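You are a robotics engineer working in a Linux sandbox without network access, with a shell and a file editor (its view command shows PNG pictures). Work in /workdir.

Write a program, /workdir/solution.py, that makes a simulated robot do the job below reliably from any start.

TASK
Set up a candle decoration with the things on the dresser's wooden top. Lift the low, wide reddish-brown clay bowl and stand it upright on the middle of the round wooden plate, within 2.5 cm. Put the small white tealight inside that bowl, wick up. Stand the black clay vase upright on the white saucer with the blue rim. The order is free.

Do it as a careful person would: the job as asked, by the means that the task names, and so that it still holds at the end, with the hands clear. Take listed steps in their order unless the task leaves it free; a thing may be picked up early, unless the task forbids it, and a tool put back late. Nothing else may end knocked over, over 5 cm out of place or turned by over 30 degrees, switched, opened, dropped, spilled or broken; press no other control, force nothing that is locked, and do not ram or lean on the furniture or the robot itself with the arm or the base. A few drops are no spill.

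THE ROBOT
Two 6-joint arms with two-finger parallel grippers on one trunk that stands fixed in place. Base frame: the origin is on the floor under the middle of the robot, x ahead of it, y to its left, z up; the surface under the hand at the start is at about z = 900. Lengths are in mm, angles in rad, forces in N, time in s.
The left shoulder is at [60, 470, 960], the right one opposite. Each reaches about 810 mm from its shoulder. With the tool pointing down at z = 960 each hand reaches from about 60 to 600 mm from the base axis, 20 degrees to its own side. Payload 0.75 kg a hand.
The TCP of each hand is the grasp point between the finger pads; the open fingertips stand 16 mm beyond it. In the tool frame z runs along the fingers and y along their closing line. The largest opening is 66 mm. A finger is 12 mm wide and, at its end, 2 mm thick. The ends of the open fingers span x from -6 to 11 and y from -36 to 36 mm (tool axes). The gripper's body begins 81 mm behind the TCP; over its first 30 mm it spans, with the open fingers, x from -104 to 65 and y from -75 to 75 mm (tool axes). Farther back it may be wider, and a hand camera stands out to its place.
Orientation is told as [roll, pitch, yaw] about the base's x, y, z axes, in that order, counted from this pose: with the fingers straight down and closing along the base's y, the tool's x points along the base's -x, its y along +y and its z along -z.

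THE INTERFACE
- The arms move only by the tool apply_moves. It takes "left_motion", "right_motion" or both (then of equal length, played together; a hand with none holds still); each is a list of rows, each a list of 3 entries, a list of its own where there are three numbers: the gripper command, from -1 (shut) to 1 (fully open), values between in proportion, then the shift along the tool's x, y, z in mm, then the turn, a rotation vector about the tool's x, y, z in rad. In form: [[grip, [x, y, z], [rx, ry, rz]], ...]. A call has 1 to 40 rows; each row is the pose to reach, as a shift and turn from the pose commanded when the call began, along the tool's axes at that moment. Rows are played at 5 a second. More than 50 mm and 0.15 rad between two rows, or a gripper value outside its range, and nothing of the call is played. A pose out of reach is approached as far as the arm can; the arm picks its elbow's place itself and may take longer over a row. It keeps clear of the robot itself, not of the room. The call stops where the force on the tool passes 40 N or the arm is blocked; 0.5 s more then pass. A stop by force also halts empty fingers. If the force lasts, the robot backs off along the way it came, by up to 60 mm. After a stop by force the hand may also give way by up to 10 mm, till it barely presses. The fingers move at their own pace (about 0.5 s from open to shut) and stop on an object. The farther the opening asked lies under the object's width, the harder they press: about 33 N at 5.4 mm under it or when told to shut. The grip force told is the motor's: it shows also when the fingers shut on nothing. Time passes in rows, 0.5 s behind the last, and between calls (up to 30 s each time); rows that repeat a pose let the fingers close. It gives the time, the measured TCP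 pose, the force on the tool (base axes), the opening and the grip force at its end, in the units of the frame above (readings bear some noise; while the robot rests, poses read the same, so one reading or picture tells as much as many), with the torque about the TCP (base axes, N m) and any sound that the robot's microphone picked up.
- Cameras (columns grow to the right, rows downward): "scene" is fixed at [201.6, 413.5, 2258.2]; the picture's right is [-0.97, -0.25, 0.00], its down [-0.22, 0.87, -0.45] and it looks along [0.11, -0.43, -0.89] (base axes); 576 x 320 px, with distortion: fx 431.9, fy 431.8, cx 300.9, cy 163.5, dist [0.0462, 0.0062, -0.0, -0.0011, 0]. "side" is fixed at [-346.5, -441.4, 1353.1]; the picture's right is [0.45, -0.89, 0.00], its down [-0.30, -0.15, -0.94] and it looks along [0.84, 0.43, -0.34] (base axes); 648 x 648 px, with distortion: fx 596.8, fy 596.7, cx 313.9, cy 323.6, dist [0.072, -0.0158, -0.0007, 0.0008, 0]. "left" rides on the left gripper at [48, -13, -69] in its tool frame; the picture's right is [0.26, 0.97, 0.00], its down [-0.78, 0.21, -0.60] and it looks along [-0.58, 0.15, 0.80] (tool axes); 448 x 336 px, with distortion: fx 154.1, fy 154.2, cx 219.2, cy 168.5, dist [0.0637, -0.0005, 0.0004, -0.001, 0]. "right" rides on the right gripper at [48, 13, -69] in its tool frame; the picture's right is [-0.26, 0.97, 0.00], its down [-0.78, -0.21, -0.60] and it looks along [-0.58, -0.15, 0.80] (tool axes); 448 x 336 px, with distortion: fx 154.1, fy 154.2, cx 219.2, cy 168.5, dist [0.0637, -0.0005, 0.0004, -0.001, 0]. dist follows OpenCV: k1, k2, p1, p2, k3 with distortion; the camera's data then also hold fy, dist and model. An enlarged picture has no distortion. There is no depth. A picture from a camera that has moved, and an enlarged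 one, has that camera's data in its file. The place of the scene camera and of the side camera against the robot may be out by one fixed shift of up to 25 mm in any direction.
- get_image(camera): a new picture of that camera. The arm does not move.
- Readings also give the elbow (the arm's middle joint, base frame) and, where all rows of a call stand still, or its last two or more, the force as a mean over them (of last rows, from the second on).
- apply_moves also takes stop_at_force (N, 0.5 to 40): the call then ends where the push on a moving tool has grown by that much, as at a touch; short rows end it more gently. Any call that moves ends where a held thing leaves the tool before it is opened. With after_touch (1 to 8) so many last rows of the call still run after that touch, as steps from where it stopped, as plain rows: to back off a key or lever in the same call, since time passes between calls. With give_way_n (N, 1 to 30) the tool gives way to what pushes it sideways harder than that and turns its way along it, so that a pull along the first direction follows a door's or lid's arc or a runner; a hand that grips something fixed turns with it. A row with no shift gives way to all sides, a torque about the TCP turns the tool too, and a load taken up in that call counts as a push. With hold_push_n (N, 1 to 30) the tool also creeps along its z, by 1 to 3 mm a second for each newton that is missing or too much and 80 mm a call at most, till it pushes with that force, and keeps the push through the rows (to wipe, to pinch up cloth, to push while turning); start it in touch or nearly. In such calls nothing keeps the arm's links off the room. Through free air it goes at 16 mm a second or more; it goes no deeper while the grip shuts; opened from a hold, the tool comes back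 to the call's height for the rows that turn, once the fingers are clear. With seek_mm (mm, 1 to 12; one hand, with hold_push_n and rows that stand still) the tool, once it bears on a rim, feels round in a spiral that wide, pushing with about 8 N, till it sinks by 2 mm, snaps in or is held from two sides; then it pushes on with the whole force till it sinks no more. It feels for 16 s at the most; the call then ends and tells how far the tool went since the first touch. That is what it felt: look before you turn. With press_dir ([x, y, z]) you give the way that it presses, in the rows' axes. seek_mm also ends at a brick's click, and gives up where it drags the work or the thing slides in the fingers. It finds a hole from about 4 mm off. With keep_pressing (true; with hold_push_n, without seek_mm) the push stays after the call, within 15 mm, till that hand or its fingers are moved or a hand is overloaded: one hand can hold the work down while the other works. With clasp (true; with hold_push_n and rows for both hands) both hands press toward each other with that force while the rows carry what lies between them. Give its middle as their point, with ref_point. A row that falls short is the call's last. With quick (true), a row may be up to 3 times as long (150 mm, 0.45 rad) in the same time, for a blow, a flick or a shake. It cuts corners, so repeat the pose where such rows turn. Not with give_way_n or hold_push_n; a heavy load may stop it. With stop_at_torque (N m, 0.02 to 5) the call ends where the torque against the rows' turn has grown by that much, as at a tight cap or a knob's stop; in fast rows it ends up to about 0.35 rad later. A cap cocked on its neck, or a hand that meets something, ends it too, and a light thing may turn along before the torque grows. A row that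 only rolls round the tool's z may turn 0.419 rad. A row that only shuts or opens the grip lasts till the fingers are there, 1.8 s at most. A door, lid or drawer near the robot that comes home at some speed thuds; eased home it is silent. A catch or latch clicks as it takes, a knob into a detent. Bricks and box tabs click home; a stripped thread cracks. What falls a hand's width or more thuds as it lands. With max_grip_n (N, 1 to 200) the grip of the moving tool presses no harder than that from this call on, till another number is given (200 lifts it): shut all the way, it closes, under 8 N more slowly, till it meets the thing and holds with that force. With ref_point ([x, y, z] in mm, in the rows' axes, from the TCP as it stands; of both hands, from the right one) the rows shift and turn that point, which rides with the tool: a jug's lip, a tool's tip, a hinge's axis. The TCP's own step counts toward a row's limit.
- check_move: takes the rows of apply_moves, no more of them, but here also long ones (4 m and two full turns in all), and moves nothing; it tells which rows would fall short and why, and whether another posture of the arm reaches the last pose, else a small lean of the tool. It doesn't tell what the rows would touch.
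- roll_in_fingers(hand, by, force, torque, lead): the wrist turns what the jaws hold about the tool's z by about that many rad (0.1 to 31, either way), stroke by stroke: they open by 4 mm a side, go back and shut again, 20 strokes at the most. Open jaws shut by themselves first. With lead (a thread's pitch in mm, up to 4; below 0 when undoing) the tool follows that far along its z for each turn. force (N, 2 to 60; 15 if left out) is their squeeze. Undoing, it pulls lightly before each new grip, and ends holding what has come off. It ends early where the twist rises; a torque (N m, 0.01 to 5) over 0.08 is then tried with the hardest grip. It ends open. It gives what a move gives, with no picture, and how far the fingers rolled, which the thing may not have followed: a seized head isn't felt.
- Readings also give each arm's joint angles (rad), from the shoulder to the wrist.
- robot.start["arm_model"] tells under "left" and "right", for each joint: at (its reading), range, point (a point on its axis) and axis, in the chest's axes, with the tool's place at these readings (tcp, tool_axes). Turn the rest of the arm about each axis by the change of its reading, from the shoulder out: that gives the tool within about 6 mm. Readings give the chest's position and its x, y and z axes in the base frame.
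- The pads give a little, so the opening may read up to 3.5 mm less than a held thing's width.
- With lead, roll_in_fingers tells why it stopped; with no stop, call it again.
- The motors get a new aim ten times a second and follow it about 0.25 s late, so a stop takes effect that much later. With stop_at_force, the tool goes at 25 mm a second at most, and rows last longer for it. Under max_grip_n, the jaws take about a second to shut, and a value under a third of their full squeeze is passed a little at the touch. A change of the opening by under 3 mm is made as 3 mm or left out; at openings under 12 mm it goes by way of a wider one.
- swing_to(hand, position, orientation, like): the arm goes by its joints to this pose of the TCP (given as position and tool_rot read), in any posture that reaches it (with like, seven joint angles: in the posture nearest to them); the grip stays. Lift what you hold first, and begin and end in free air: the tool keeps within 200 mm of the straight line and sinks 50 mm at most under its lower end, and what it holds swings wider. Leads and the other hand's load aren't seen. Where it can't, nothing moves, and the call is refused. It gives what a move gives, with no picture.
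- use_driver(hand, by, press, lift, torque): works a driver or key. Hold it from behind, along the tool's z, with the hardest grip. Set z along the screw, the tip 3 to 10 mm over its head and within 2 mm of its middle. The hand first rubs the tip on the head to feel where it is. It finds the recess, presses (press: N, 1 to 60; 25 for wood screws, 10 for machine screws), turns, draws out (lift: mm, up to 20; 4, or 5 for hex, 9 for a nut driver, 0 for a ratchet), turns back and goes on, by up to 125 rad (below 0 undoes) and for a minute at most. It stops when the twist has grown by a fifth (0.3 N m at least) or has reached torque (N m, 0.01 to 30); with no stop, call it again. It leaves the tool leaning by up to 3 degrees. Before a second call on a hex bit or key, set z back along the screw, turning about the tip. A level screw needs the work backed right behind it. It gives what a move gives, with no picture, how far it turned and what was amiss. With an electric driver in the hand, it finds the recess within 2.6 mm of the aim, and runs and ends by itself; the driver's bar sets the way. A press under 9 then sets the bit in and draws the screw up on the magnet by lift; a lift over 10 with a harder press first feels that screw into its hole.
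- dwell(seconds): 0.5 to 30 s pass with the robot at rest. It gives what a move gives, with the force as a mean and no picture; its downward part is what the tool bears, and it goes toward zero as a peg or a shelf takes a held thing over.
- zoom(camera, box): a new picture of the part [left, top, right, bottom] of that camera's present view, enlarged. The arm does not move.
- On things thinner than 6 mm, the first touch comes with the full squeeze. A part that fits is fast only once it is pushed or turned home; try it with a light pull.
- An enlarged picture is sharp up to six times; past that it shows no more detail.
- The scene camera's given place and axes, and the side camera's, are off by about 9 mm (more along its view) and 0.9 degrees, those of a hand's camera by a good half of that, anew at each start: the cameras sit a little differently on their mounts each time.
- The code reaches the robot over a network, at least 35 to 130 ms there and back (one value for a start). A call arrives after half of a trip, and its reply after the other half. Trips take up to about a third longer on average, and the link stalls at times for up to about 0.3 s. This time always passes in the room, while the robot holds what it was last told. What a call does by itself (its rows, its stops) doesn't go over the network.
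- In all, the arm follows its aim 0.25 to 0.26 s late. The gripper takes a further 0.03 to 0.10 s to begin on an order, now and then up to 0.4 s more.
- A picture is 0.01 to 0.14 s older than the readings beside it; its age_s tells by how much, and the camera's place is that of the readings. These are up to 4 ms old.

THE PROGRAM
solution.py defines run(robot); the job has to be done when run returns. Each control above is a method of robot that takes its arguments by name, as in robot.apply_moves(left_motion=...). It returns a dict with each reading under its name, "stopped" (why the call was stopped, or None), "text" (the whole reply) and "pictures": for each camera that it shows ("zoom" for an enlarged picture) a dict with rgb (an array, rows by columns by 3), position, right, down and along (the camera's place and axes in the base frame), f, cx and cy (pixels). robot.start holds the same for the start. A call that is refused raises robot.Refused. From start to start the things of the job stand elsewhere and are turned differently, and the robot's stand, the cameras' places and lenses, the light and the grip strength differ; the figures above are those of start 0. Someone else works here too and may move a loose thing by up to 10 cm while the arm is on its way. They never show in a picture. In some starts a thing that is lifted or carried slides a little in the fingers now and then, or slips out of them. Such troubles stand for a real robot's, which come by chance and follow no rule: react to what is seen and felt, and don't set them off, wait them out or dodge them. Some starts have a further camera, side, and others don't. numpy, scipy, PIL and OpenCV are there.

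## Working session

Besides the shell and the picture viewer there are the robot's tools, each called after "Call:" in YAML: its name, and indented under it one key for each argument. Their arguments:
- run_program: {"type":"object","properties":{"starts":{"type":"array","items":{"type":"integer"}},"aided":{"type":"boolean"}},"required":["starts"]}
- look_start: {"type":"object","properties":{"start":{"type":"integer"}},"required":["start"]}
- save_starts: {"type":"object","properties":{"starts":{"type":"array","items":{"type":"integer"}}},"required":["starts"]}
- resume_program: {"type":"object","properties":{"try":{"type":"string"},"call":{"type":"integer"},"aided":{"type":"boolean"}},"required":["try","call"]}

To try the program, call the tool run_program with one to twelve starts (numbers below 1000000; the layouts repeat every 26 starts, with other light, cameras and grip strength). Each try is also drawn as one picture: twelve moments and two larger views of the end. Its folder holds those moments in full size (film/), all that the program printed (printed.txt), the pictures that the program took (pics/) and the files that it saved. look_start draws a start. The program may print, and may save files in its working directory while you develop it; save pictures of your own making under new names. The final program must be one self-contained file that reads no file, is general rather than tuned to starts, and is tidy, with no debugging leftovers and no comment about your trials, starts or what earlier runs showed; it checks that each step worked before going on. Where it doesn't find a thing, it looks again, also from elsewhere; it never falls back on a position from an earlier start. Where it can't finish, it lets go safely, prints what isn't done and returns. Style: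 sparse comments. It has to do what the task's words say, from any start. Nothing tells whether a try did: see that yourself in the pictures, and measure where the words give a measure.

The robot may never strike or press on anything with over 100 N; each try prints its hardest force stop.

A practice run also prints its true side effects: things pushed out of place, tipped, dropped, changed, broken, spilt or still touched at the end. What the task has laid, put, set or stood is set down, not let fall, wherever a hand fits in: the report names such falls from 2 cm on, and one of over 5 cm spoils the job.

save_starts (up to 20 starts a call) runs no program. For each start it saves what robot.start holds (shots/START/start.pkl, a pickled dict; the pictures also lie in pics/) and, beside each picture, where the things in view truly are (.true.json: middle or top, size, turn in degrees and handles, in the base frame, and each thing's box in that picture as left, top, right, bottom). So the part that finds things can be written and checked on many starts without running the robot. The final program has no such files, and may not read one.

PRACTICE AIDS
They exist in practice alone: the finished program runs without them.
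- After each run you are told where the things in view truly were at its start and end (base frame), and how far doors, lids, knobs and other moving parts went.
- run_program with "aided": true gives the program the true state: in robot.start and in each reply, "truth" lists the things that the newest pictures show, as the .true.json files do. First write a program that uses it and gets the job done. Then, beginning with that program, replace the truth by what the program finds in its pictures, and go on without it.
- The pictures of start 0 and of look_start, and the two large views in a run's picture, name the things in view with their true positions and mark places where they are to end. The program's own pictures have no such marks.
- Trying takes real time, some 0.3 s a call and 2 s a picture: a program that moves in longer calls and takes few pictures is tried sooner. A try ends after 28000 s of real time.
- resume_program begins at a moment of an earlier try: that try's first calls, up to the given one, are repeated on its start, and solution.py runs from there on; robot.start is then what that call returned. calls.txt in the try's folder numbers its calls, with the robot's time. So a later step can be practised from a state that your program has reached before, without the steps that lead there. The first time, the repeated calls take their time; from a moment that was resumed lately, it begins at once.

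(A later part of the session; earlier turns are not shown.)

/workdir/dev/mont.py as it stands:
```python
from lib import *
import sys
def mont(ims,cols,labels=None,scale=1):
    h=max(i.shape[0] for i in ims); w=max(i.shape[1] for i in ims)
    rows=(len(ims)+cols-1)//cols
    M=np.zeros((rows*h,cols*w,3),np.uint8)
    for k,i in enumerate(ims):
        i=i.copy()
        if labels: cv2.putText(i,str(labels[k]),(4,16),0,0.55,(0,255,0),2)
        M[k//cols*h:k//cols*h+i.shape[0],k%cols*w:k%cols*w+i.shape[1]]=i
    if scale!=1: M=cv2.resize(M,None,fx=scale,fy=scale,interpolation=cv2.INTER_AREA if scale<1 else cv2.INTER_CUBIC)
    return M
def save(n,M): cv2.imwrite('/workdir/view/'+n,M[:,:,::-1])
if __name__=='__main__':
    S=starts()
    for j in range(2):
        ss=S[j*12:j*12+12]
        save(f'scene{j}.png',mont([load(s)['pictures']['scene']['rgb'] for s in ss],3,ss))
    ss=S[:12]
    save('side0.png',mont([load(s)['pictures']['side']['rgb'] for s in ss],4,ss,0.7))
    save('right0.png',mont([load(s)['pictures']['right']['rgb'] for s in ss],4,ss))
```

```bash
cd /workdir && cat dev/motion.py
```

```text
class Setback(Exception):
    """A step has to be given up and begun anew."""


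class Arm:
    """One arm. Its poses are the place between the fingertips, a tilt away from the shoulder, and a roll."""

    TIPS = np.array([3.5, 0.0, 16.0])
    STRETCH, WIDE = 596.0, 66.0

    def __init__(self, robot, side):
        self.robot, self.side = robot, side
        self.outward = 1 if side == "left" else -1
        model = robot.start["arm_model"][side]
        chain = np.array([model["point"][i] for i in (1, 3, 5)] + [model["tcp"]])
        self.shoulder = chain[0] + robot.start["chest position"]
        self.upper, self.fore, hand = np.linalg.norm(np.diff(chain, axis=0), axis=1)
        self.hand = self.TIPS + hand * UP
        self.learnt = np.zeros((3, 6))
        self.grip = 1.0
        self.parked = False
        self.read(robot.start)
        self.start_from(self.tips, self.rot)
        self.view = View(robot.start["pictures"][side])
        self.mount = (self.view.eye - self.tcp) @ self.rot, self.rot.T @ self.view.axes
        self.mount_score = 0.0

    def read(self, reply):
        self.tcp = np.array(reply[f"{self.side}_position"], float)
        self.rot = Rotation.from_euler("xyz", reply[f"{self.side}_tool_rot"]).as_matrix() @ DOWN
        self.tips = self.tcp + self.rot @ self.TIPS
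        self.gap = float(reply[f"{self.side}_finger_gap"])

    def start_from(self, p, R):
        self.q = self.joints(p, R)
        self.commanded = p - R @ self.TIPS, R
        self.aim, self.tilt = p, float(np.arcsin(R[:, 2] @ self.heading(p)))
        M = self.frame(p, self.tilt, 0).T @ R
        self.roll = float(np.arctan2(M[1, 0], M[0, 0]))

    def distance(self, p):
        return norm((p - self.shoulder)[:2])

    def heading(self, p):
        return unit((p[:3] - self.shoulder) * [1, 1, 0])

    def toward(self, p, distance, z):
        return np.r_[(self.shoulder + distance * self.heading(p))[:2], z]

    def frame(self, p, tilt, roll):
        h = self.heading(p)
        return Rotation.from_euler("ZYZ", [np.arctan2(h[1], h[0]), np.pi - tilt, roll]).as_matrix()

    def least_tilt(self, p, tilt=0.0):
        a = np.arange(tilt, max(tilt, 1.1) + 0.004, 0.004)
        wrist = np.hypot(self.distance(p) - self.hand[2] * np.sin(a), p[2] + self.hand[2] * np.cos(a) - self.shoulder[2])
        return a[np.maximum(wrist, self.STRETCH).argmin()]

    def joints(self, p, R):
        w = p - R @ self.hand - self.shoulder
        a, b = self.upper, self.fore
        elbow = np.arccos(np.clip((w @ w - a * a - b * b) / (2 * a * b), -1, 0.99))
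        lift = np.arctan2(norm(w[:2]), w[2]) - np.arctan2(b * np.sin(elbow), a + b * np.cos(elbow))
        waist = np.arctan2(w[1], w[0])
        wrist = Rotation.from_euler("ZY", [waist, lift + elbow]).as_matrix().T @ R
        return np.r_[waist, lift, elbow, Rotation.from_matrix(wrist).as_euler("ZYZ")]

    def pose(self, q):
        upper, fore = Rotation.from_euler("ZY", [[q[0], q[1]], [q[0], q[1] + q[2]]]).as_matrix()
        R = fore @ Rotation.from_euler("ZYZ", q[3:]).as_matrix()
        return self.shoulder + self.upper * upper[:, 2] + self.fore * fore[:, 2] + R @ self.hand, R

    def lead(self, p, way):
        """How far each joint's command must lie ahead of it to overcome friction, by the way (-1, 0, 1) it turns."""
        rising = -max(0.012, 0.135e-3 * (self.distance(p) - 180))
        back = self.learnt[0] + [-0.001, rising, -0.018, 0, 0, 0]
        ahead = self.learnt[2] + [0.001, 0, 0.003, 0, 0, 0]
        return (back + ahead + way * (ahead - back)) / 2

    def play(self, rows):
        """Plays rows of (grip, joint commands)."""
        poses = [self.commanded]
        grips = []
        for grip, q in rows:
            (p0, R0), (p, R) = poses[-1], self.pose(q)
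            shift, spin = p - R @ self.TIPS - p0, rotvec(R0.T @ R)
            n = int(max(norm(shift) / 48, norm(spin) / 0.145)) + 1
            poses += [(p0 + shift * k / n, R0 @ turn(spin * k / n)) for k in range(1, n + 1)]
            grips += [float(grip)] * n
        self.parked = False
        for i in range(0, len(grips), 40):
            (p0, R0), *part = poses[i:i + 41]
            motion = [[g, ((p - p0) @ R0).tolist(), rotvec(R0.T @ R).tolist()] for g, (p, R) in zip(grips[i:], part)]
            reply = self.robot.apply_moves(**{f"{self.side}_motion": motion})
            self.read(reply)
            if reply["stopped"] or "short" in reply["text"]:
                self.start_from(self.tips, self.rot)
                raise Setback(f"the {self.side} arm was stopped: {reply['stopped'] or 'out of reach'}")
            self.commanded = part[-1]

    def go(self, p, tilt=None, roll=None, pace=32.0, free=True):
        """Moves in a straight line, at pace mm a row at most. After a free move, what it misses is learnt."""
        a = np.r_[self.aim, self.tilt, self.roll]
        b = np.r_[p, self.tilt if tilt is None else tilt, self.roll if roll is None else roll]
        swing = norm([norm(self.heading(a) - self.heading(b)), *(b - a)[3:]])
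        n = int(1.4 * max(norm((b - a)[:3]), swing / 0.004) / pace) + 1
        last, way, rows = self.q, np.zeros(6), []
        for u in np.sin(np.pi / 2 * np.arange(1, n + 1) / n) ** 2:
            s = a + u * (b - a)
            q = self.joints(s[:3], self.frame(s[:3], self.least_tilt(s[:3], s[3]), s[4]))
            turning = abs(q - last) > 0.0015
            way, last = np.where(turning, np.sign(q - last), way), np.where(turning, q, last)
            rows.append((self.grip, q + self.lead(s[:3], way)))
        self.aim, self.tilt, self.roll = b[:3], b[3], b[4]
        self.play(rows)
        J = np.array([self.pose(q + 1e-4 * e)[0] - self.pose(q)[0] for e in np.eye(6)[:3]]).T / 1e-4
        missed = np.r_[np.linalg.solve(J.T @ J + 100 * np.eye(3), J.T @ (self.aim - self.tips)), 0, 0, 0]
        self.q = q - missed
        if free:
            self.learnt[np.int32(way) + 1, range(6)] += 0.8 * missed
            self.learnt = np.clip(self.learnt, -0.03, 0.03)

    def reach(self, p, tilt=None, roll=None, pace=20.0, within=2.0):
        for _ in range(3):
            self.go(p, tilt, roll, pace)
            if norm(self.aim - self.tips) < within:
                break

    def fingers(self, gap, rows=2):
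        before, self.grip = 2 * self.gap / self.WIDE - 1, float(np.clip(2 * gap / self.WIDE - 1, -1, 1))
        q = self.q + self.lead(self.tips, 0)
        self.play([(np.clip(g, -1, 1), q) for g in np.r_[np.linspace(before, self.grip, rows + 1)[1:], self.grip]])

    def draw_back(self):
        if self.distance(self.aim) > READY + 1 or self.aim[2] < HIGH - 1:
            self.go(self.toward(self.aim, min(READY, self.distance(self.aim)), HIGH))

    def park(self):
        if self.parked:
            return
        self.draw_back()
        p = np.r_[self.shoulder[:2] + [130, 0], HIGH]
        self.go(p, 0, 0)
        tcp = p - DOWN @ self.TIPS
        self.read(self.robot.swing_to(hand=self.side, position=tcp.tolist(), orientation=[0, 0, 0]))
        self.start_from(p, DOWN)
        if self.grip < 1:
            self.fingers(self.WIDE)
        self.parked = True

    def place_camera(self, view):
        view.eye, view.axes = self.tcp + self.rot @ self.mount[0], self.rot @ self.mount[1]
        return view

    def look(self, around=None):
        """A picture of the hand's camera, enlarged to the points around, with the fingers blanked out."""
        if around is None:
            reply = self.robot.get_image(camera=self.side)
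        else:
            reply = self.robot.zoom(camera=self.side, box=self.place_camera(self.view).box(around))
        view = self.place_camera(View(reply["pictures"][self.side if around is None else "zoom"]))
        if around is None and self.gap > 60 and self.mount_score < 0.9:
            self.calibrate(view)
        for sign in (-1, 1):
            corners = finger(sign, self.gap)
            corners += np.sign(corners - corners.mean(1, keepdims=True)) + 0.5 * UP
            view.hide(self.tcp + corners.reshape(-1, 3) @ self.rot.T)
        return view

    def calibrate(self, view):
        """Takes the camera's place on the hand from where it sees the fingers."""
        seen = find_fingers(view, self.tcp, self.rot, self.gap)
        if seen.score > max(self.mount_score + 0.02, 0.6):
            self.mount = (view.eye - seen.place) @ self.rot, self.mount[1]
            self.mount_score = seen.score
            self.place_camera(view)

    def body(self, p, tilt, roll, gap):
        """Points on the fingers, the gripper, its cameras and the forearm at a pose."""
        R = self.frame(p, self.least_tilt(p, tilt), roll)
        fingers = np.r_[finger(1, gap), finger(-1, gap)]
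        blocks = [np.mgrid[-30:31:30, -80:81:20, -111:-80:30], np.mgrid[-104:66:13, -25:26:25, -111:-80:30],
                  np.mgrid[45:66:20, -25:26:25, -80:-59:20], np.mgrid[-35:36:35, -35:36:35, -230:-120:25]]
        points = np.concatenate([fingers.reshape(-1, 3), (fingers[0::4] + fingers[1::4]).reshape(-1, 3) / 2]
                                + [block.reshape(3, -1).T for block in blocks])
        q = self.joints(p, R)
        fore = turn(q[0] * UP) @ [np.sin(q[1] + q[2]), 0, np.cos(q[1] + q[2])]
        return np.r_[p + (points - self.TIPS) @ R.T, p - R @ self.hand - np.outer(range(0, 300, 25), fore) - 35 * UP]
```

```bash
cd /workdir && cat dev/job.py
```

```text
GOALS = {"tealight": "bowl", "bowl": "plate", "vase": "saucer"}
FLOORS = {"bowl": 5.0, "plate": 16.0, "saucer": 7.0}
SURE = {"tealight": 0.75, "saucer": 0.5, "plate": 0.4, "bowl": 0.33, "vase": 0.45}
AREA = (270, -680), (720, 340)

# How each thing is held: the tips' offset along the heading and their height, the least tilt, the opening
# on the way in, the openings that show a hold, and how far from the shoulder it may be taken and put down.
Hold = namedtuple("Hold", "ahead height tilt opening widths take put")
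HOLDS = {
    "tealight": Hold(0, 9, 0.0, 60, (30, 42), 665, 620),
    "bowl": Hold(-44, 53, 0.63, 36, (-1, 16), 755, 752),
    "vase": Hold(7, 143, 0.87, 66, (36, 60), 700, 700),
}


def apart(p, q):
    return norm((p - q)[:2])


def cuboid(p, half, height):
    return p + np.mgrid[-1:2:2, -1:2:2, 0:2].reshape(3, -1).T * [half, half, height]


class Job:
    def __init__(self, robot):
        self.robot = robot
        self.arms = [Arm(robot, "left"), Arm(robot, "right")]
        self.places, self.done = {}, set()

    def other(self, arm):
        return self.arms[arm is self.arms[0]]

    def nearest(self, p):
        return min(self.arms, key=lambda arm: arm.distance(p))

    def note(self, name, seen):
        self.places[name] = np.r_[seen.place[:2], TOP]
        return seen

    def survey(self):
        """Finds the things whose place is unknown: from above, and failing that with the hands' cameras."""
        def scan(view, heights, **slack):
            for name in SHAPES.keys() - self.places.keys():
                seen = view.find(SHAPES[name], *AREA, heights, **slack)
                if seen.score > SURE[name]:
                    self.note(name, seen)
            return len(self.places) == len(SHAPES)

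        for arm in self.arms:
            arm.park()
            if arm.mount_score < 0.9:
                arm.look()
        corners = np.array([(x, y, TOP) for x in (290, 700) for y in (-600, 300)])
        box = View(self.robot.start["pictures"]["scene"]).box(corners)
        self.scene = View(self.robot.zoom(camera="scene", box=box)["pictures"]["zoom"])
        if scan(self.scene, [TOP], rise=6, lean=0.005):
            return
        for side, y, distance in ((1, -400, 200), (0, 100, 330), (1, -100, 380), (0, -50, 450), (1, -520, 230)):
            arm, spot = self.arms[side], np.array([520.0, y, TOP])
            self.other(arm).park()
            arm.draw_back()
            arm.go(arm.toward(spot, READY, HIGH), 0.6, 0)
            arm.go(arm.toward(spot, distance, HIGH))
            if scan(arm.look(), TOP + np.array([-18, 0, 18]), rise=20, lean=0.06):
                return
        raise Setback("can't find the " + ", ".join(SHAPES.keys() - self.places.keys()))

    def spot(self, view, name, near, span):
        """Looks for a thing around a place, and forgets where it was if it isn't there."""
        seen = view.find(SHAPES[name], near[:2] - span, near[:2] + span, near[2] + np.array([-14, 0, 14]), rise=20, lean=0.06)
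        if seen.score < SURE[name]:
            self.places.pop(name, None)
            raise Setback(f"the {name} is not where it was")
        return self.note(name, seen)

    def follow(self, view, name, seen):
        """Fits a thing anew that should be about where it was seen."""
        again = view.fit(SHAPES[name], seen.place, seen.axes, rise=20)
        return self.note(name, again) if again.score > max(SURE[name], 0.8 * seen.score) else self.spot(view, name, seen.place, 130)

    def room(self, points, ignore):
        """The least distance from points to the other things."""
        least = 200.0
        for name, place in self.places.items():
            if name not in ignore:
                shape, (x, y, z) = SHAPES[name], (points - place).T
                lift = FLOORS[GOALS[name]] if name in self.done else 0
                least = min(least, np.maximum(np.hypot(x, y) - np.interp(z - lift, *shape.profile.T[::-1]), z - lift - shape.height).min())
        return least

    def free_spot(self, name, cost):
        """A bare place on the top to put a thing for a while."""
        radius = SHAPES[name].radius
        around = np.mgrid[-3:4, -3:4, 0:1].reshape(3, -1).T * (radius + 20) / 3

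        def merit(p):
            r, g, b = self.scene.sample(p + around[None])[0].T
            bare = np.mean((abs(r - b) < 0.35) & (abs(g) < 0.7))
            return min(self.room(p[None] + 10 * UP, [name]) - radius, 60) + 60 * bare - cost(p)

        return max((np.array([x, y, TOP]) for x in np.arange(345 + radius, 500, 10) for y in range(-200, 201, 10)), key=merit)

    def grasp_pose(self, arm, name, seen):
        hold = HOLDS[name]
        p = seen.place + seen.axes @ (hold.ahead * arm.heading(seen.place) + hold.height * UP)
        return p, arm.least_tilt(p, hold.tilt)

    def choose_roll(self, arm, name, targets):
        """The roll that keeps the hand clear of the other things, and its wide camera box toward the middle."""
        poses = [self.grasp_pose(arm, name, Sighting(p, np.eye(3), 1, 1)) for p in targets]
        if name == "bowl":
            rolls = {-arm.outward * np.pi / 2: 0, arm.outward * np.pi / 2: 15}
        else:
            most = min(np.pi / 2, 0.06 / (poses[0][1] + 0.01)) if name == "tealight" else 0
            rolls = {roll: 4 * abs(roll) for roll in np.linspace(-most, most, 13)}
        ignore = [name] + [thing for thing in self.done if GOALS[thing] == name] + ["plate"] * (name == "bowl")
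        room = lambda roll: min(self.room(arm.body(p, tilt, roll, HOLDS[name].opening), ignore) for p, tilt in poses)
        return max(rolls, key=lambda roll: min(room(roll), 25) - rolls[roll])

    def take(self, arm, name, targets):
        """Comes up to a thing by sight, grips and lifts it. Gives how it is seen in the hand."""
        hold = HOLDS[name]
        seen = Sighting(self.places[name], np.eye(3), 1, 1)
        roll = self.choose_roll(arm, name, [seen.place] + targets)
        p, tilt = self.grasp_pose(arm, name, seen)
        hover = p - 110 * arm.frame(p, tilt, roll)[:, 2]
        self.other(arm).park()
        arm.draw_back()
        arm.go(arm.toward(p, min(READY, arm.distance(hover)), HIGH), tilt, roll)
        arm.go(hover)
        seen = self.spot(arm.look(), name, seen.place, 130)
        stands = [45, 0]
        for _ in range(8):
            if arm.distance(seen.place) > hold.take + 12:
                arm.go(arm.tips - 40 * arm.rot[:, 2] + 30 * UP)
                raise Setback(f"the {name} is too far for the {arm.side} arm")
            p, tilt = self.grasp_pose(arm, name, seen)
            if not stands:
                if norm(p - arm.tips) < 3:
                    break
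                stands = [0]
            if stands[0]:
                roll = self.choose_roll(arm, name, [self.places[name]] + targets)
                if abs(arm.gap - hold.opening) > 3:
                    arm.fingers(hold.opening)
            along = arm.frame(p, tilt, roll)[:, 2]
            if norm(np.cross(p - arm.tips, along)) > 15 or abs(roll - arm.roll) > 0.3:
                if (p - arm.tips) @ along < 90:
                    arm.go(arm.tips - 50 * arm.rot[:, 2] + 40 * UP)
                arm.go(p - 110 * along, tilt, roll)
                stands = [45, 0]
            else:
                arm.reach(p - stands.pop(0) * along, tilt, roll)
            seen = self.follow(arm.look(), name, seen)
        else:
            raise Setback(f"can't get the fingers round the {name}")
        arm.fingers(0, rows=6)
        if not hold.widths[0] < arm.gap < hold.widths[1]:
            raise Setback(f"the fingers missed the {name}")
        offset, rest = seen.place - arm.tips, arm.tips[2]
        arm.go(arm.tips + 36 * UP, pace=10)
        seen = arm.look().fit(SHAPES[name], arm.tips + offset, seen.axes, rise=20, lean=0.15)
        if seen.score < 0.6 * SURE[name] or norm(seen.place - arm.tips - offset) > 22:
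            raise Setback(f"the {name} didn't come up with the hand")
        return seen, rest

    def set_down(self, arm, drop):
        """Lowers the hand by about drop, till the held thing bears."""
        lowest = arm.tips[2] - drop - 5
        if drop > 7:
            arm.go(arm.aim * [1, 1, 0] + (arm.tips[2] - drop + 5) * UP, pace=8)
        while arm.aim[2] > lowest and arm.tips[2] - arm.aim[2] < 2.5:
            arm.go(arm.aim - 3 * UP, free=False)

    def let_go(self, arm, name):
        arm.fingers(HOLDS[name].opening, rows=5)
        arm.go(arm.tips - 60 * arm.rot[:, 2], pace=14)

    def carry(self, arm, name, seen, target):
        """Carries the held thing to above a place, round what stands in between."""
        foot = (seen.place - arm.tips) @ arm.frame(arm.tips, 0, 0)
        end = np.r_[(target - arm.frame(target, 0, 0) @ foot)[:2], arm.aim[2]]
        if name != "tealight":
            def room(via):
                path = np.r_[np.linspace(arm.aim, via, 12), np.linspace(via, end, 12)] + seen.place - arm.tips
                return self.room(path + 15 * UP, ["tealight", "plate", "saucer", name]) - SHAPES[name].radius

            middle = (arm.aim + end) / 2
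            via = max((middle - pull * arm.heading(middle) for pull in (0, 40, 80, 120)), key=lambda via: min(room(via), 20))
            if apart(via, middle):
                arm.go(via, pace=18)
        arm.go(end, pace=18)

    def put_aside(self, arm, name, target):
        seen, rest = self.take(arm, name, [target] * (name != "tealight"))
        lowered = FLOORS[GOALS[name]] if self.on_goal(name) else 0
        self.done.discard(name)
        if name == "tealight":
            arm.go(np.r_[arm.aim[:2], TOP + 105], pace=18)
            seen.place[2] = TOP + 95
        self.carry(arm, name, seen, target)
        arm.go(np.r_[arm.aim[:2], rest + 25], roll=arm.roll * (name != "tealight"), pace=18)
        self.set_down(arm, arm.tips[2] - rest + lowered)
        self.let_go(arm, name)
        self.spot(arm.look(), name, target, 130)

    def on_goal(self, name):
        return name != "tealight" and apart(self.places[name], self.places[GOALS[name]]) < SHAPES[GOALS[name]].radius

    def put_in_bowl(self, arm):
        held, _ = self.take(arm, "tealight", [])
        grasp = (held.place - arm.tips) @ arm.rot, arm.rot.T @ held.axes

        def look():
            view = arm.look()
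            held = view.fit(SHAPES["tealight"], arm.tips + arm.rot @ grasp[0], arm.rot @ grasp[1], rise=20, lean=0.1)
            if arm.gap < HOLDS["tealight"].widths[0]:
                raise Setback("the tealight slipped")
            view.hide_thing(SHAPES["tealight"], held)
            return view, held

        arm.go(np.r_[arm.aim[:2], TOP + 105], pace=18)
        arm.go(self.places["bowl"] + 105 * UP, 0, 0, pace=20)
        view, held = look()
        bowl = self.spot(view, "bowl", self.places["bowl"], 130)
        for _ in range(6):
            if arm.distance(bowl.place) > HOLDS["tealight"].put + 15:
                return self.put_back(arm)
            neck = bowl.place + 57 * bowl.axes[:, 2]
            tilt = arm.least_tilt(neck)
            along = arm.frame(neck, tilt, 0)[:, 2]
            aside = norm(np.cross(neck - arm.tips, along))
            if aside < 2.5 and arm.tips[2] < neck[2] + 32:
                break
            if aside > 15:
                arm.go(np.r_[arm.aim[:2], TOP + 105], pace=18)
            arm.reach(neck - (48 if aside > 15 else 26) * along, tilt)
            view, held = look()
            bowl = self.follow(view, "bowl", bowl)
        else:
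            raise Setback("can't get the tealight over the bowl")
        depth = min(DEPTH, held.place[2] - arm.tips[2] + 57 - FLOORS["bowl"])
        arm.reach(neck + (depth - 22) * along, pace=10)
        view, held = look()
        neck = self.follow(view, "bowl", bowl).place + 57 * bowl.axes[:, 2]
        arm.go(neck + depth * along, pace=7, free=False)
        held_at = arm.gap
        for _ in range(4):
            arm.fingers(held_at + 6, rows=3)
            if arm.gap > held_at + 4:
                break
            arm.fingers(0)
            arm.go(arm.aim - 4 * along, free=False)
        arm.go(neck - 30 * along, pace=8)
        arm.fingers(arm.WIDE)
        view = arm.look()
        bowl = self.follow(view, "bowl", bowl)
        self.check_tealight(view, bowl)

    def check_tealight(self, view, bowl):
        floor = bowl.place + FLOORS["bowl"] * UP
        seen = view.find(SHAPES["tealight"], floor[:2] - 22, floor[:2] + 22, [floor[2]], rise=4, lean=0.1)
        if seen.fitting < 0.45:
            self.done.discard("tealight")
            del self.places["tealight"]
            raise Setback("the tealight is not in the bowl")
        self.done.add("tealight")
        self.note("tealight", seen)

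    def watch_from(self, arm, p):
        arm.draw_back()
        arm.go(arm.toward(p, READY, HIGH), 0.6, 0)
        arm.go(arm.toward(p, np.clip(arm.distance(p) - 270, 200, 540), HIGH))

    def watch(self, watcher, name, near, span=130):
        """Sees a thing and its goal in one picture. Gives both, and the way from its foot to the goal's middle."""
        goal = GOALS[name]
        place = self.places[goal]
        view = watcher.look(np.r_[cuboid(place, 170, 0), cuboid(near, 70, SHAPES[name].height + 20)])
        seen = self.spot(view, name, near, 50)
        view.hide_thing(SHAPES[name], seen)
        base = self.spot(view, goal, place, span)
        return seen, base, (base.place - seen.place) @ base.axes + FLOORS[goal] * UP

    def stand(self, arm, name):
        """Stands the bowl or the vase on its goal, with the free hand's camera watching."""
        goal, watcher = GOALS[name], self.other(arm)
        held, _ = self.take(arm, name, [self.places[goal]])
        foot = (held.place - arm.tips) @ arm.rot
        self.carry(arm, name, held, self.places[goal])
        self.watch_from(watcher, self.places[goal])
        for _ in range(5):
            seen, base, way = self.watch(watcher, name, arm.tips + arm.rot @ foot)
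            if apart(way, 0) < 4 and way[2] > -22:
                break
            down = min(way[2] + 14, 0) if apart(way, 0) < 25 else 0
            arm.reach(arm.tips + np.r_[way[:2], down], pace=12)
        self.set_down(arm, -way[2])
        self.let_go(arm, name)
        seen, base, way = self.watch(watcher, name, base.place + FLOORS[goal] * UP, 40)
        if apart(way, 0) < 16:
            self.done.add(name)
        if name == "bowl":
            view = arm.look()
            self.check_tealight(view, self.spot(view, name, self.places[name], 50))

    def bring(self, name):
        """One step toward getting a thing to its goal: all the way, or to where the other arm can take over."""
        hold, place, goal = HOLDS[name], self.places[name], self.places[GOALS[name]]
        excess = lambda arm: max(arm.distance(place) - hold.take, arm.distance(goal) - hold.put)
        arm, giver, taker = min(self.arms, key=excess), self.nearest(place), self.nearest(goal)
        if name == "tealight" and taker.distance(goal) > hold.put:
            self.put_aside(taker, "bowl", self.free_spot("bowl", lambda p: 0.5 * max(taker.distance(p) - 540, 0) + 0.05 * apart(p, goal)))
        elif excess(arm) > 0 and giver is not taker:
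            limit = min(hold.take, hold.put) - 50
            self.put_aside(giver, name, self.free_spot(name, lambda p: 0.4 * max(max(a.distance(p) for a in self.arms) - limit, 0) + 0.03 * apart(p, place)))
        elif name == "tealight":
            self.put_in_bowl(arm)
        else:
            self.stand(arm, name)

    def recover(self):
        for arm in self.arms:
            if not arm.parked and arm.aim[2] < HIGH - 5:
                arm.fingers(min(arm.gap + 25, arm.WIDE), rows=4)
                arm.go(arm.tips - 70 * arm.rot[:, 2], pace=14)

    def work(self):
        for _ in range(12):
            left = [name for name in GOALS if name not in self.done]
            if not left:
                break
            try:
                if len(self.places) < len(SHAPES):
                    self.survey()
                self.bring(left[0])
            except Setback as setback:
                print(setback)
                self.recover()
        for arm in self.arms:
            arm.park()


def run(robot):
    job = Job(robot)
    job.work()
    for name, goal in GOALS.items():
        if name not in job.done:
            print(f"Not done: the {name} is not {'in' if goal == 'bowl' else 'on'} the {goal}.")
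```

```bash
cd /workdir && cat dev/tail.py && cat dev/ov.py dev/hv.py dev/V.py dev/t_scene.py
```

```text
import pickle, traceback
np.set_printoptions(precision=1, suppress=True, linewidth=200)
LOG, TRUTH, NOW = [], {}, [0.0]
LONG = {'clay bowl': 'bowl', 'black clay vase': 'vase', 'wooden plate': 'plate', 'tealight': 'tealight', 'saucer': 'saucer'}
OUT = open('trace.txt', 'w')
def trace(*a):
    print('%6.1f' % NOW[0], *a, file=OUT, flush=True)
def upd(r):
    NOW[0] = r.get('time', NOW[0])
    for t in r.get('truth', []):
        if t['name'] in LONG and 'centre' in t:
            n = LONG[t['name']]; s = (t['centre'], t['tilt'], t['foot_top_z'])
            if TRUTH.get(n) != s: trace('      true', n, *s)
            TRUTH[n] = s
class Proxy:
    def __init__(self, robot):
        self.r, self.start, self.Refused = robot, robot.start, robot.Refused; upd(robot.start)
    def __getattr__(self, k):
        def f(**kw):
            r = getattr(self.r, k)(**kw); upd(r)
            if r.get('stopped') or 'short' in r['text']: trace('TEXT', r['text'])
            if r.get('pictures'):
                LOG.append(dict(tag='%.0f %s' % (NOW[0], kw['camera']), cam=kw['camera'], pic=list(r['pictures'].values())[0], truth=dict(TRUTH), seen=[], reply={a: b for a, b in r.items() if a not in ('pictures', 'truth', 'text')}))
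                trace('pic', len(LOG) - 1, k, kw)
            self.last = r
            return r
        return f
def patch(cls, name, after):
    old = getattr(cls, name)
    def new(self, *a, **k):
        r = old(self, *a, **k); after(self, r, *a, **k); return r
    setattr(cls, name, new)
def _seen(view, r, shape, *a, **k):
    n = [m for m in SHAPES if SHAPES[m] is shape][0]; t = TRUTH.get(n)
    LOG[-1]['seen'].append((n, r.place.copy(), r.axes.copy(), r.score, r.debug)); LOG[-1]['cam_pose'] = view.eye.copy(), view.axes.copy()
    trace('   seen', n, r.place, 'lean', np.degrees(rotvec(r.axes))[:2], 'shown %.2f fit %.2f score %.2f' % (r.shown, r.fitting, r.score), 'err', r.place - np.r_[t[0][:2], t[2][0]] if t else '')
_fit, _find = View.fit, View.find
def _find2(self, *a, **k):
    View.fit = _fit
    try: return _find(self, *a, **k)
    finally: View.fit = _fit2
View.find = _find2
patch(View, 'find', _seen); patch(View, 'fit', _seen); _fit2 = View.fit
patch(Arm, 'go', lambda a, r, *x, **k: trace('go', a.side[0], a.aim, 'tilt %.0f roll %.0f' % (np.degrees(a.least_tilt(a.aim, a.tilt)), np.degrees(a.roll)), 'miss', a.aim - a.tips, 'F', np.round(a.robot.last[a.side + '_contact_force']), 'gap', a.gap, 'learnt', np.round(1e3 * a.learnt[[0, 2], :3]).astype(int).tolist()))
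patch(Arm, 'fingers', lambda a, r, g, **k: trace('fingers', a.side[0], round(g, 1), '->', a.gap, a.robot.last[a.side + '_finger_force'], 'miss', a.aim - a.tips))
patch(Arm, 'calibrate', lambda a, r, v: trace('mount', a.side, a.mount[0], round(a.mount_score, 2)))
def before(cls, name):
    old = getattr(cls, name)
    def new(self, *a, **k):
        trace('##', name, *[getattr(x, 'side', x) for x in a if not isinstance(x, (Sighting, View))]); return old(self, *a, **k)
    setattr(cls, name, new)
for _n in ('survey', 'take', 'put_aside', 'put_in_bowl', 'stand', 'set_down', 'recover'): before(Job, _n)
_init = Setback.__init__
Setback.__init__ = lambda self, *a: (trace('SETBACK', *a), _init(self, *a))[1]
_run = run
def run(robot):
    try: (EXPERIMENT if 'EXPERIMENT' in globals() else _run)(Proxy(robot))
    except Exception: trace(traceback.format_exc()); print(traceback.format_exc()[-600:])
    finally: pickle.dump(LOG, open('log.pkl', 'wb')); print('end', NOW[0])
from hv import *
import sys
log=pickle.load(open('/workdir/runs/%s/log.pkl'%sys.argv[1],'rb')); cols=int(sys.argv[2]); sc=float(sys.argv[3]); ims=[]; labs=[]
idx=[int(a) for a in sys.argv[4:]] or range(len(log))
for i in idx:
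    l=log[i]; v=View(l['pic'])
    if 'cam_pose' in l: v.eye,v.axes=l['cam_pose']
    s=sc*448/l['pic']['rgb'].shape[1]
    ims.append(draw(l['pic'],v,[x[4] for x in l['seen']],s)); labs.append('%d %s '%(i,l['tag'])+' '.join('%s%.2f'%(x[0][0],x[3]) for x in l['seen']))
save('a.png',mont(ims,cols,labs))
from mont import *
from V import *
np.set_printoptions(precision=2,suppress=True,linewidth=200)
N={'tealight':'tealight','saucer':'saucer','plate':'wooden plate','bowl':'clay bowl','vase':'black clay vase'}
def handview(pic,pos,rot,gap,shift):
    v=View(pic); v.eye=v.eye-rot@shift
    for sg in (-1,1):
        F=finger(sg,gap).reshape(-1,3); c=F.reshape(3,4,3).mean(1).repeat(4,0)
        v.hide(pos+(F+np.sign(F-c)*[1,1,0]+[0,0,1])@rot.T)
    return v
def draw(pic,v,seens,sc=2):
    im=cv2.resize(pic['rgb'],None,fx=sc,fy=sc,interpolation=cv2.INTER_CUBIC)
    m=cv2.resize(np.uint8(np.isnan(v.logs[...,0])),None,fx=sc,fy=sc,interpolation=cv2.INTER_NEAREST)
    cv2.drawContours(im,cv2.findContours(m,cv2.RETR_LIST,cv2.CHAIN_APPROX_NONE)[0],-1,(0,200,255),1)
    for X,f,sh in seens:
        for u,a,b in zip(v.project(X),f,sh):
            if abs(u).max()<3000: cv2.circle(im,tuple(np.int32((u+.5)*sc)),1,(0,255,0) if a>.5 else (255,255,0) if b else (0,0,255),-1)
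    return im
class Cam:
    def __init__(s,pic,pos,rot,gap):
        v=View(pic); r=find_fingers(v,pos,rot,gap); s.t=(r.place-v.eye)@v.axes; s.R=v.axes.T@r.axes
        s.given=(v.eye-pos)@rot
    def view(s,pic,gap):
        v=View(pic); rot=v.axes@s.R; pos=v.eye-rot@s.given; v.eye=pos-v.axes@s.t; v.pos,v.rot=pos,rot
        for sg in (-1,1):
            F=finger(sg,gap).reshape(-1,3); c=F.reshape(3,4,3).mean(1).repeat(4,0)
            v.hide(pos+(F+np.sign(F-c)*[1,1,0]+[0,0,1])@rot.T)
        return v
exec(open('/workdir/dev/head.py').read()+open('/workdir/dev/vision.py').read())
from mont import *
from V import *
import time
np.set_printoptions(precision=2,suppress=True,linewidth=200)
N={'tealight':'tealight','saucer':'saucer','plate':'wooden plate','bowl':'clay bowl','vase':'black clay vase'}
for s in starts():
    d=load(s); T=truth(s); v=View(d['pictures']['scene']); out='%2d'%s; t0=time.time()
    for n,sh in SHAPES.items():
        res=[v.fit(sh,c,rise=2,lean=.001) for c in v.search(sh,(270,-680),(720,340),[TOP])]
        t=np.array(T[N[n]]['centre'][:2]) if N[n] in T else np.zeros(2)
        res.sort(key=lambda r:-r.score); b=res[0]; o=max([r.score for r in res if norm(r.place-b.place)>60]+[0])
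        out+=' | %s %3d %.2f/%.2f'%(n[0],norm(b.place[:2]-t),b.score,o)
    print(out,'%.1f'%(time.time()-t0))
```

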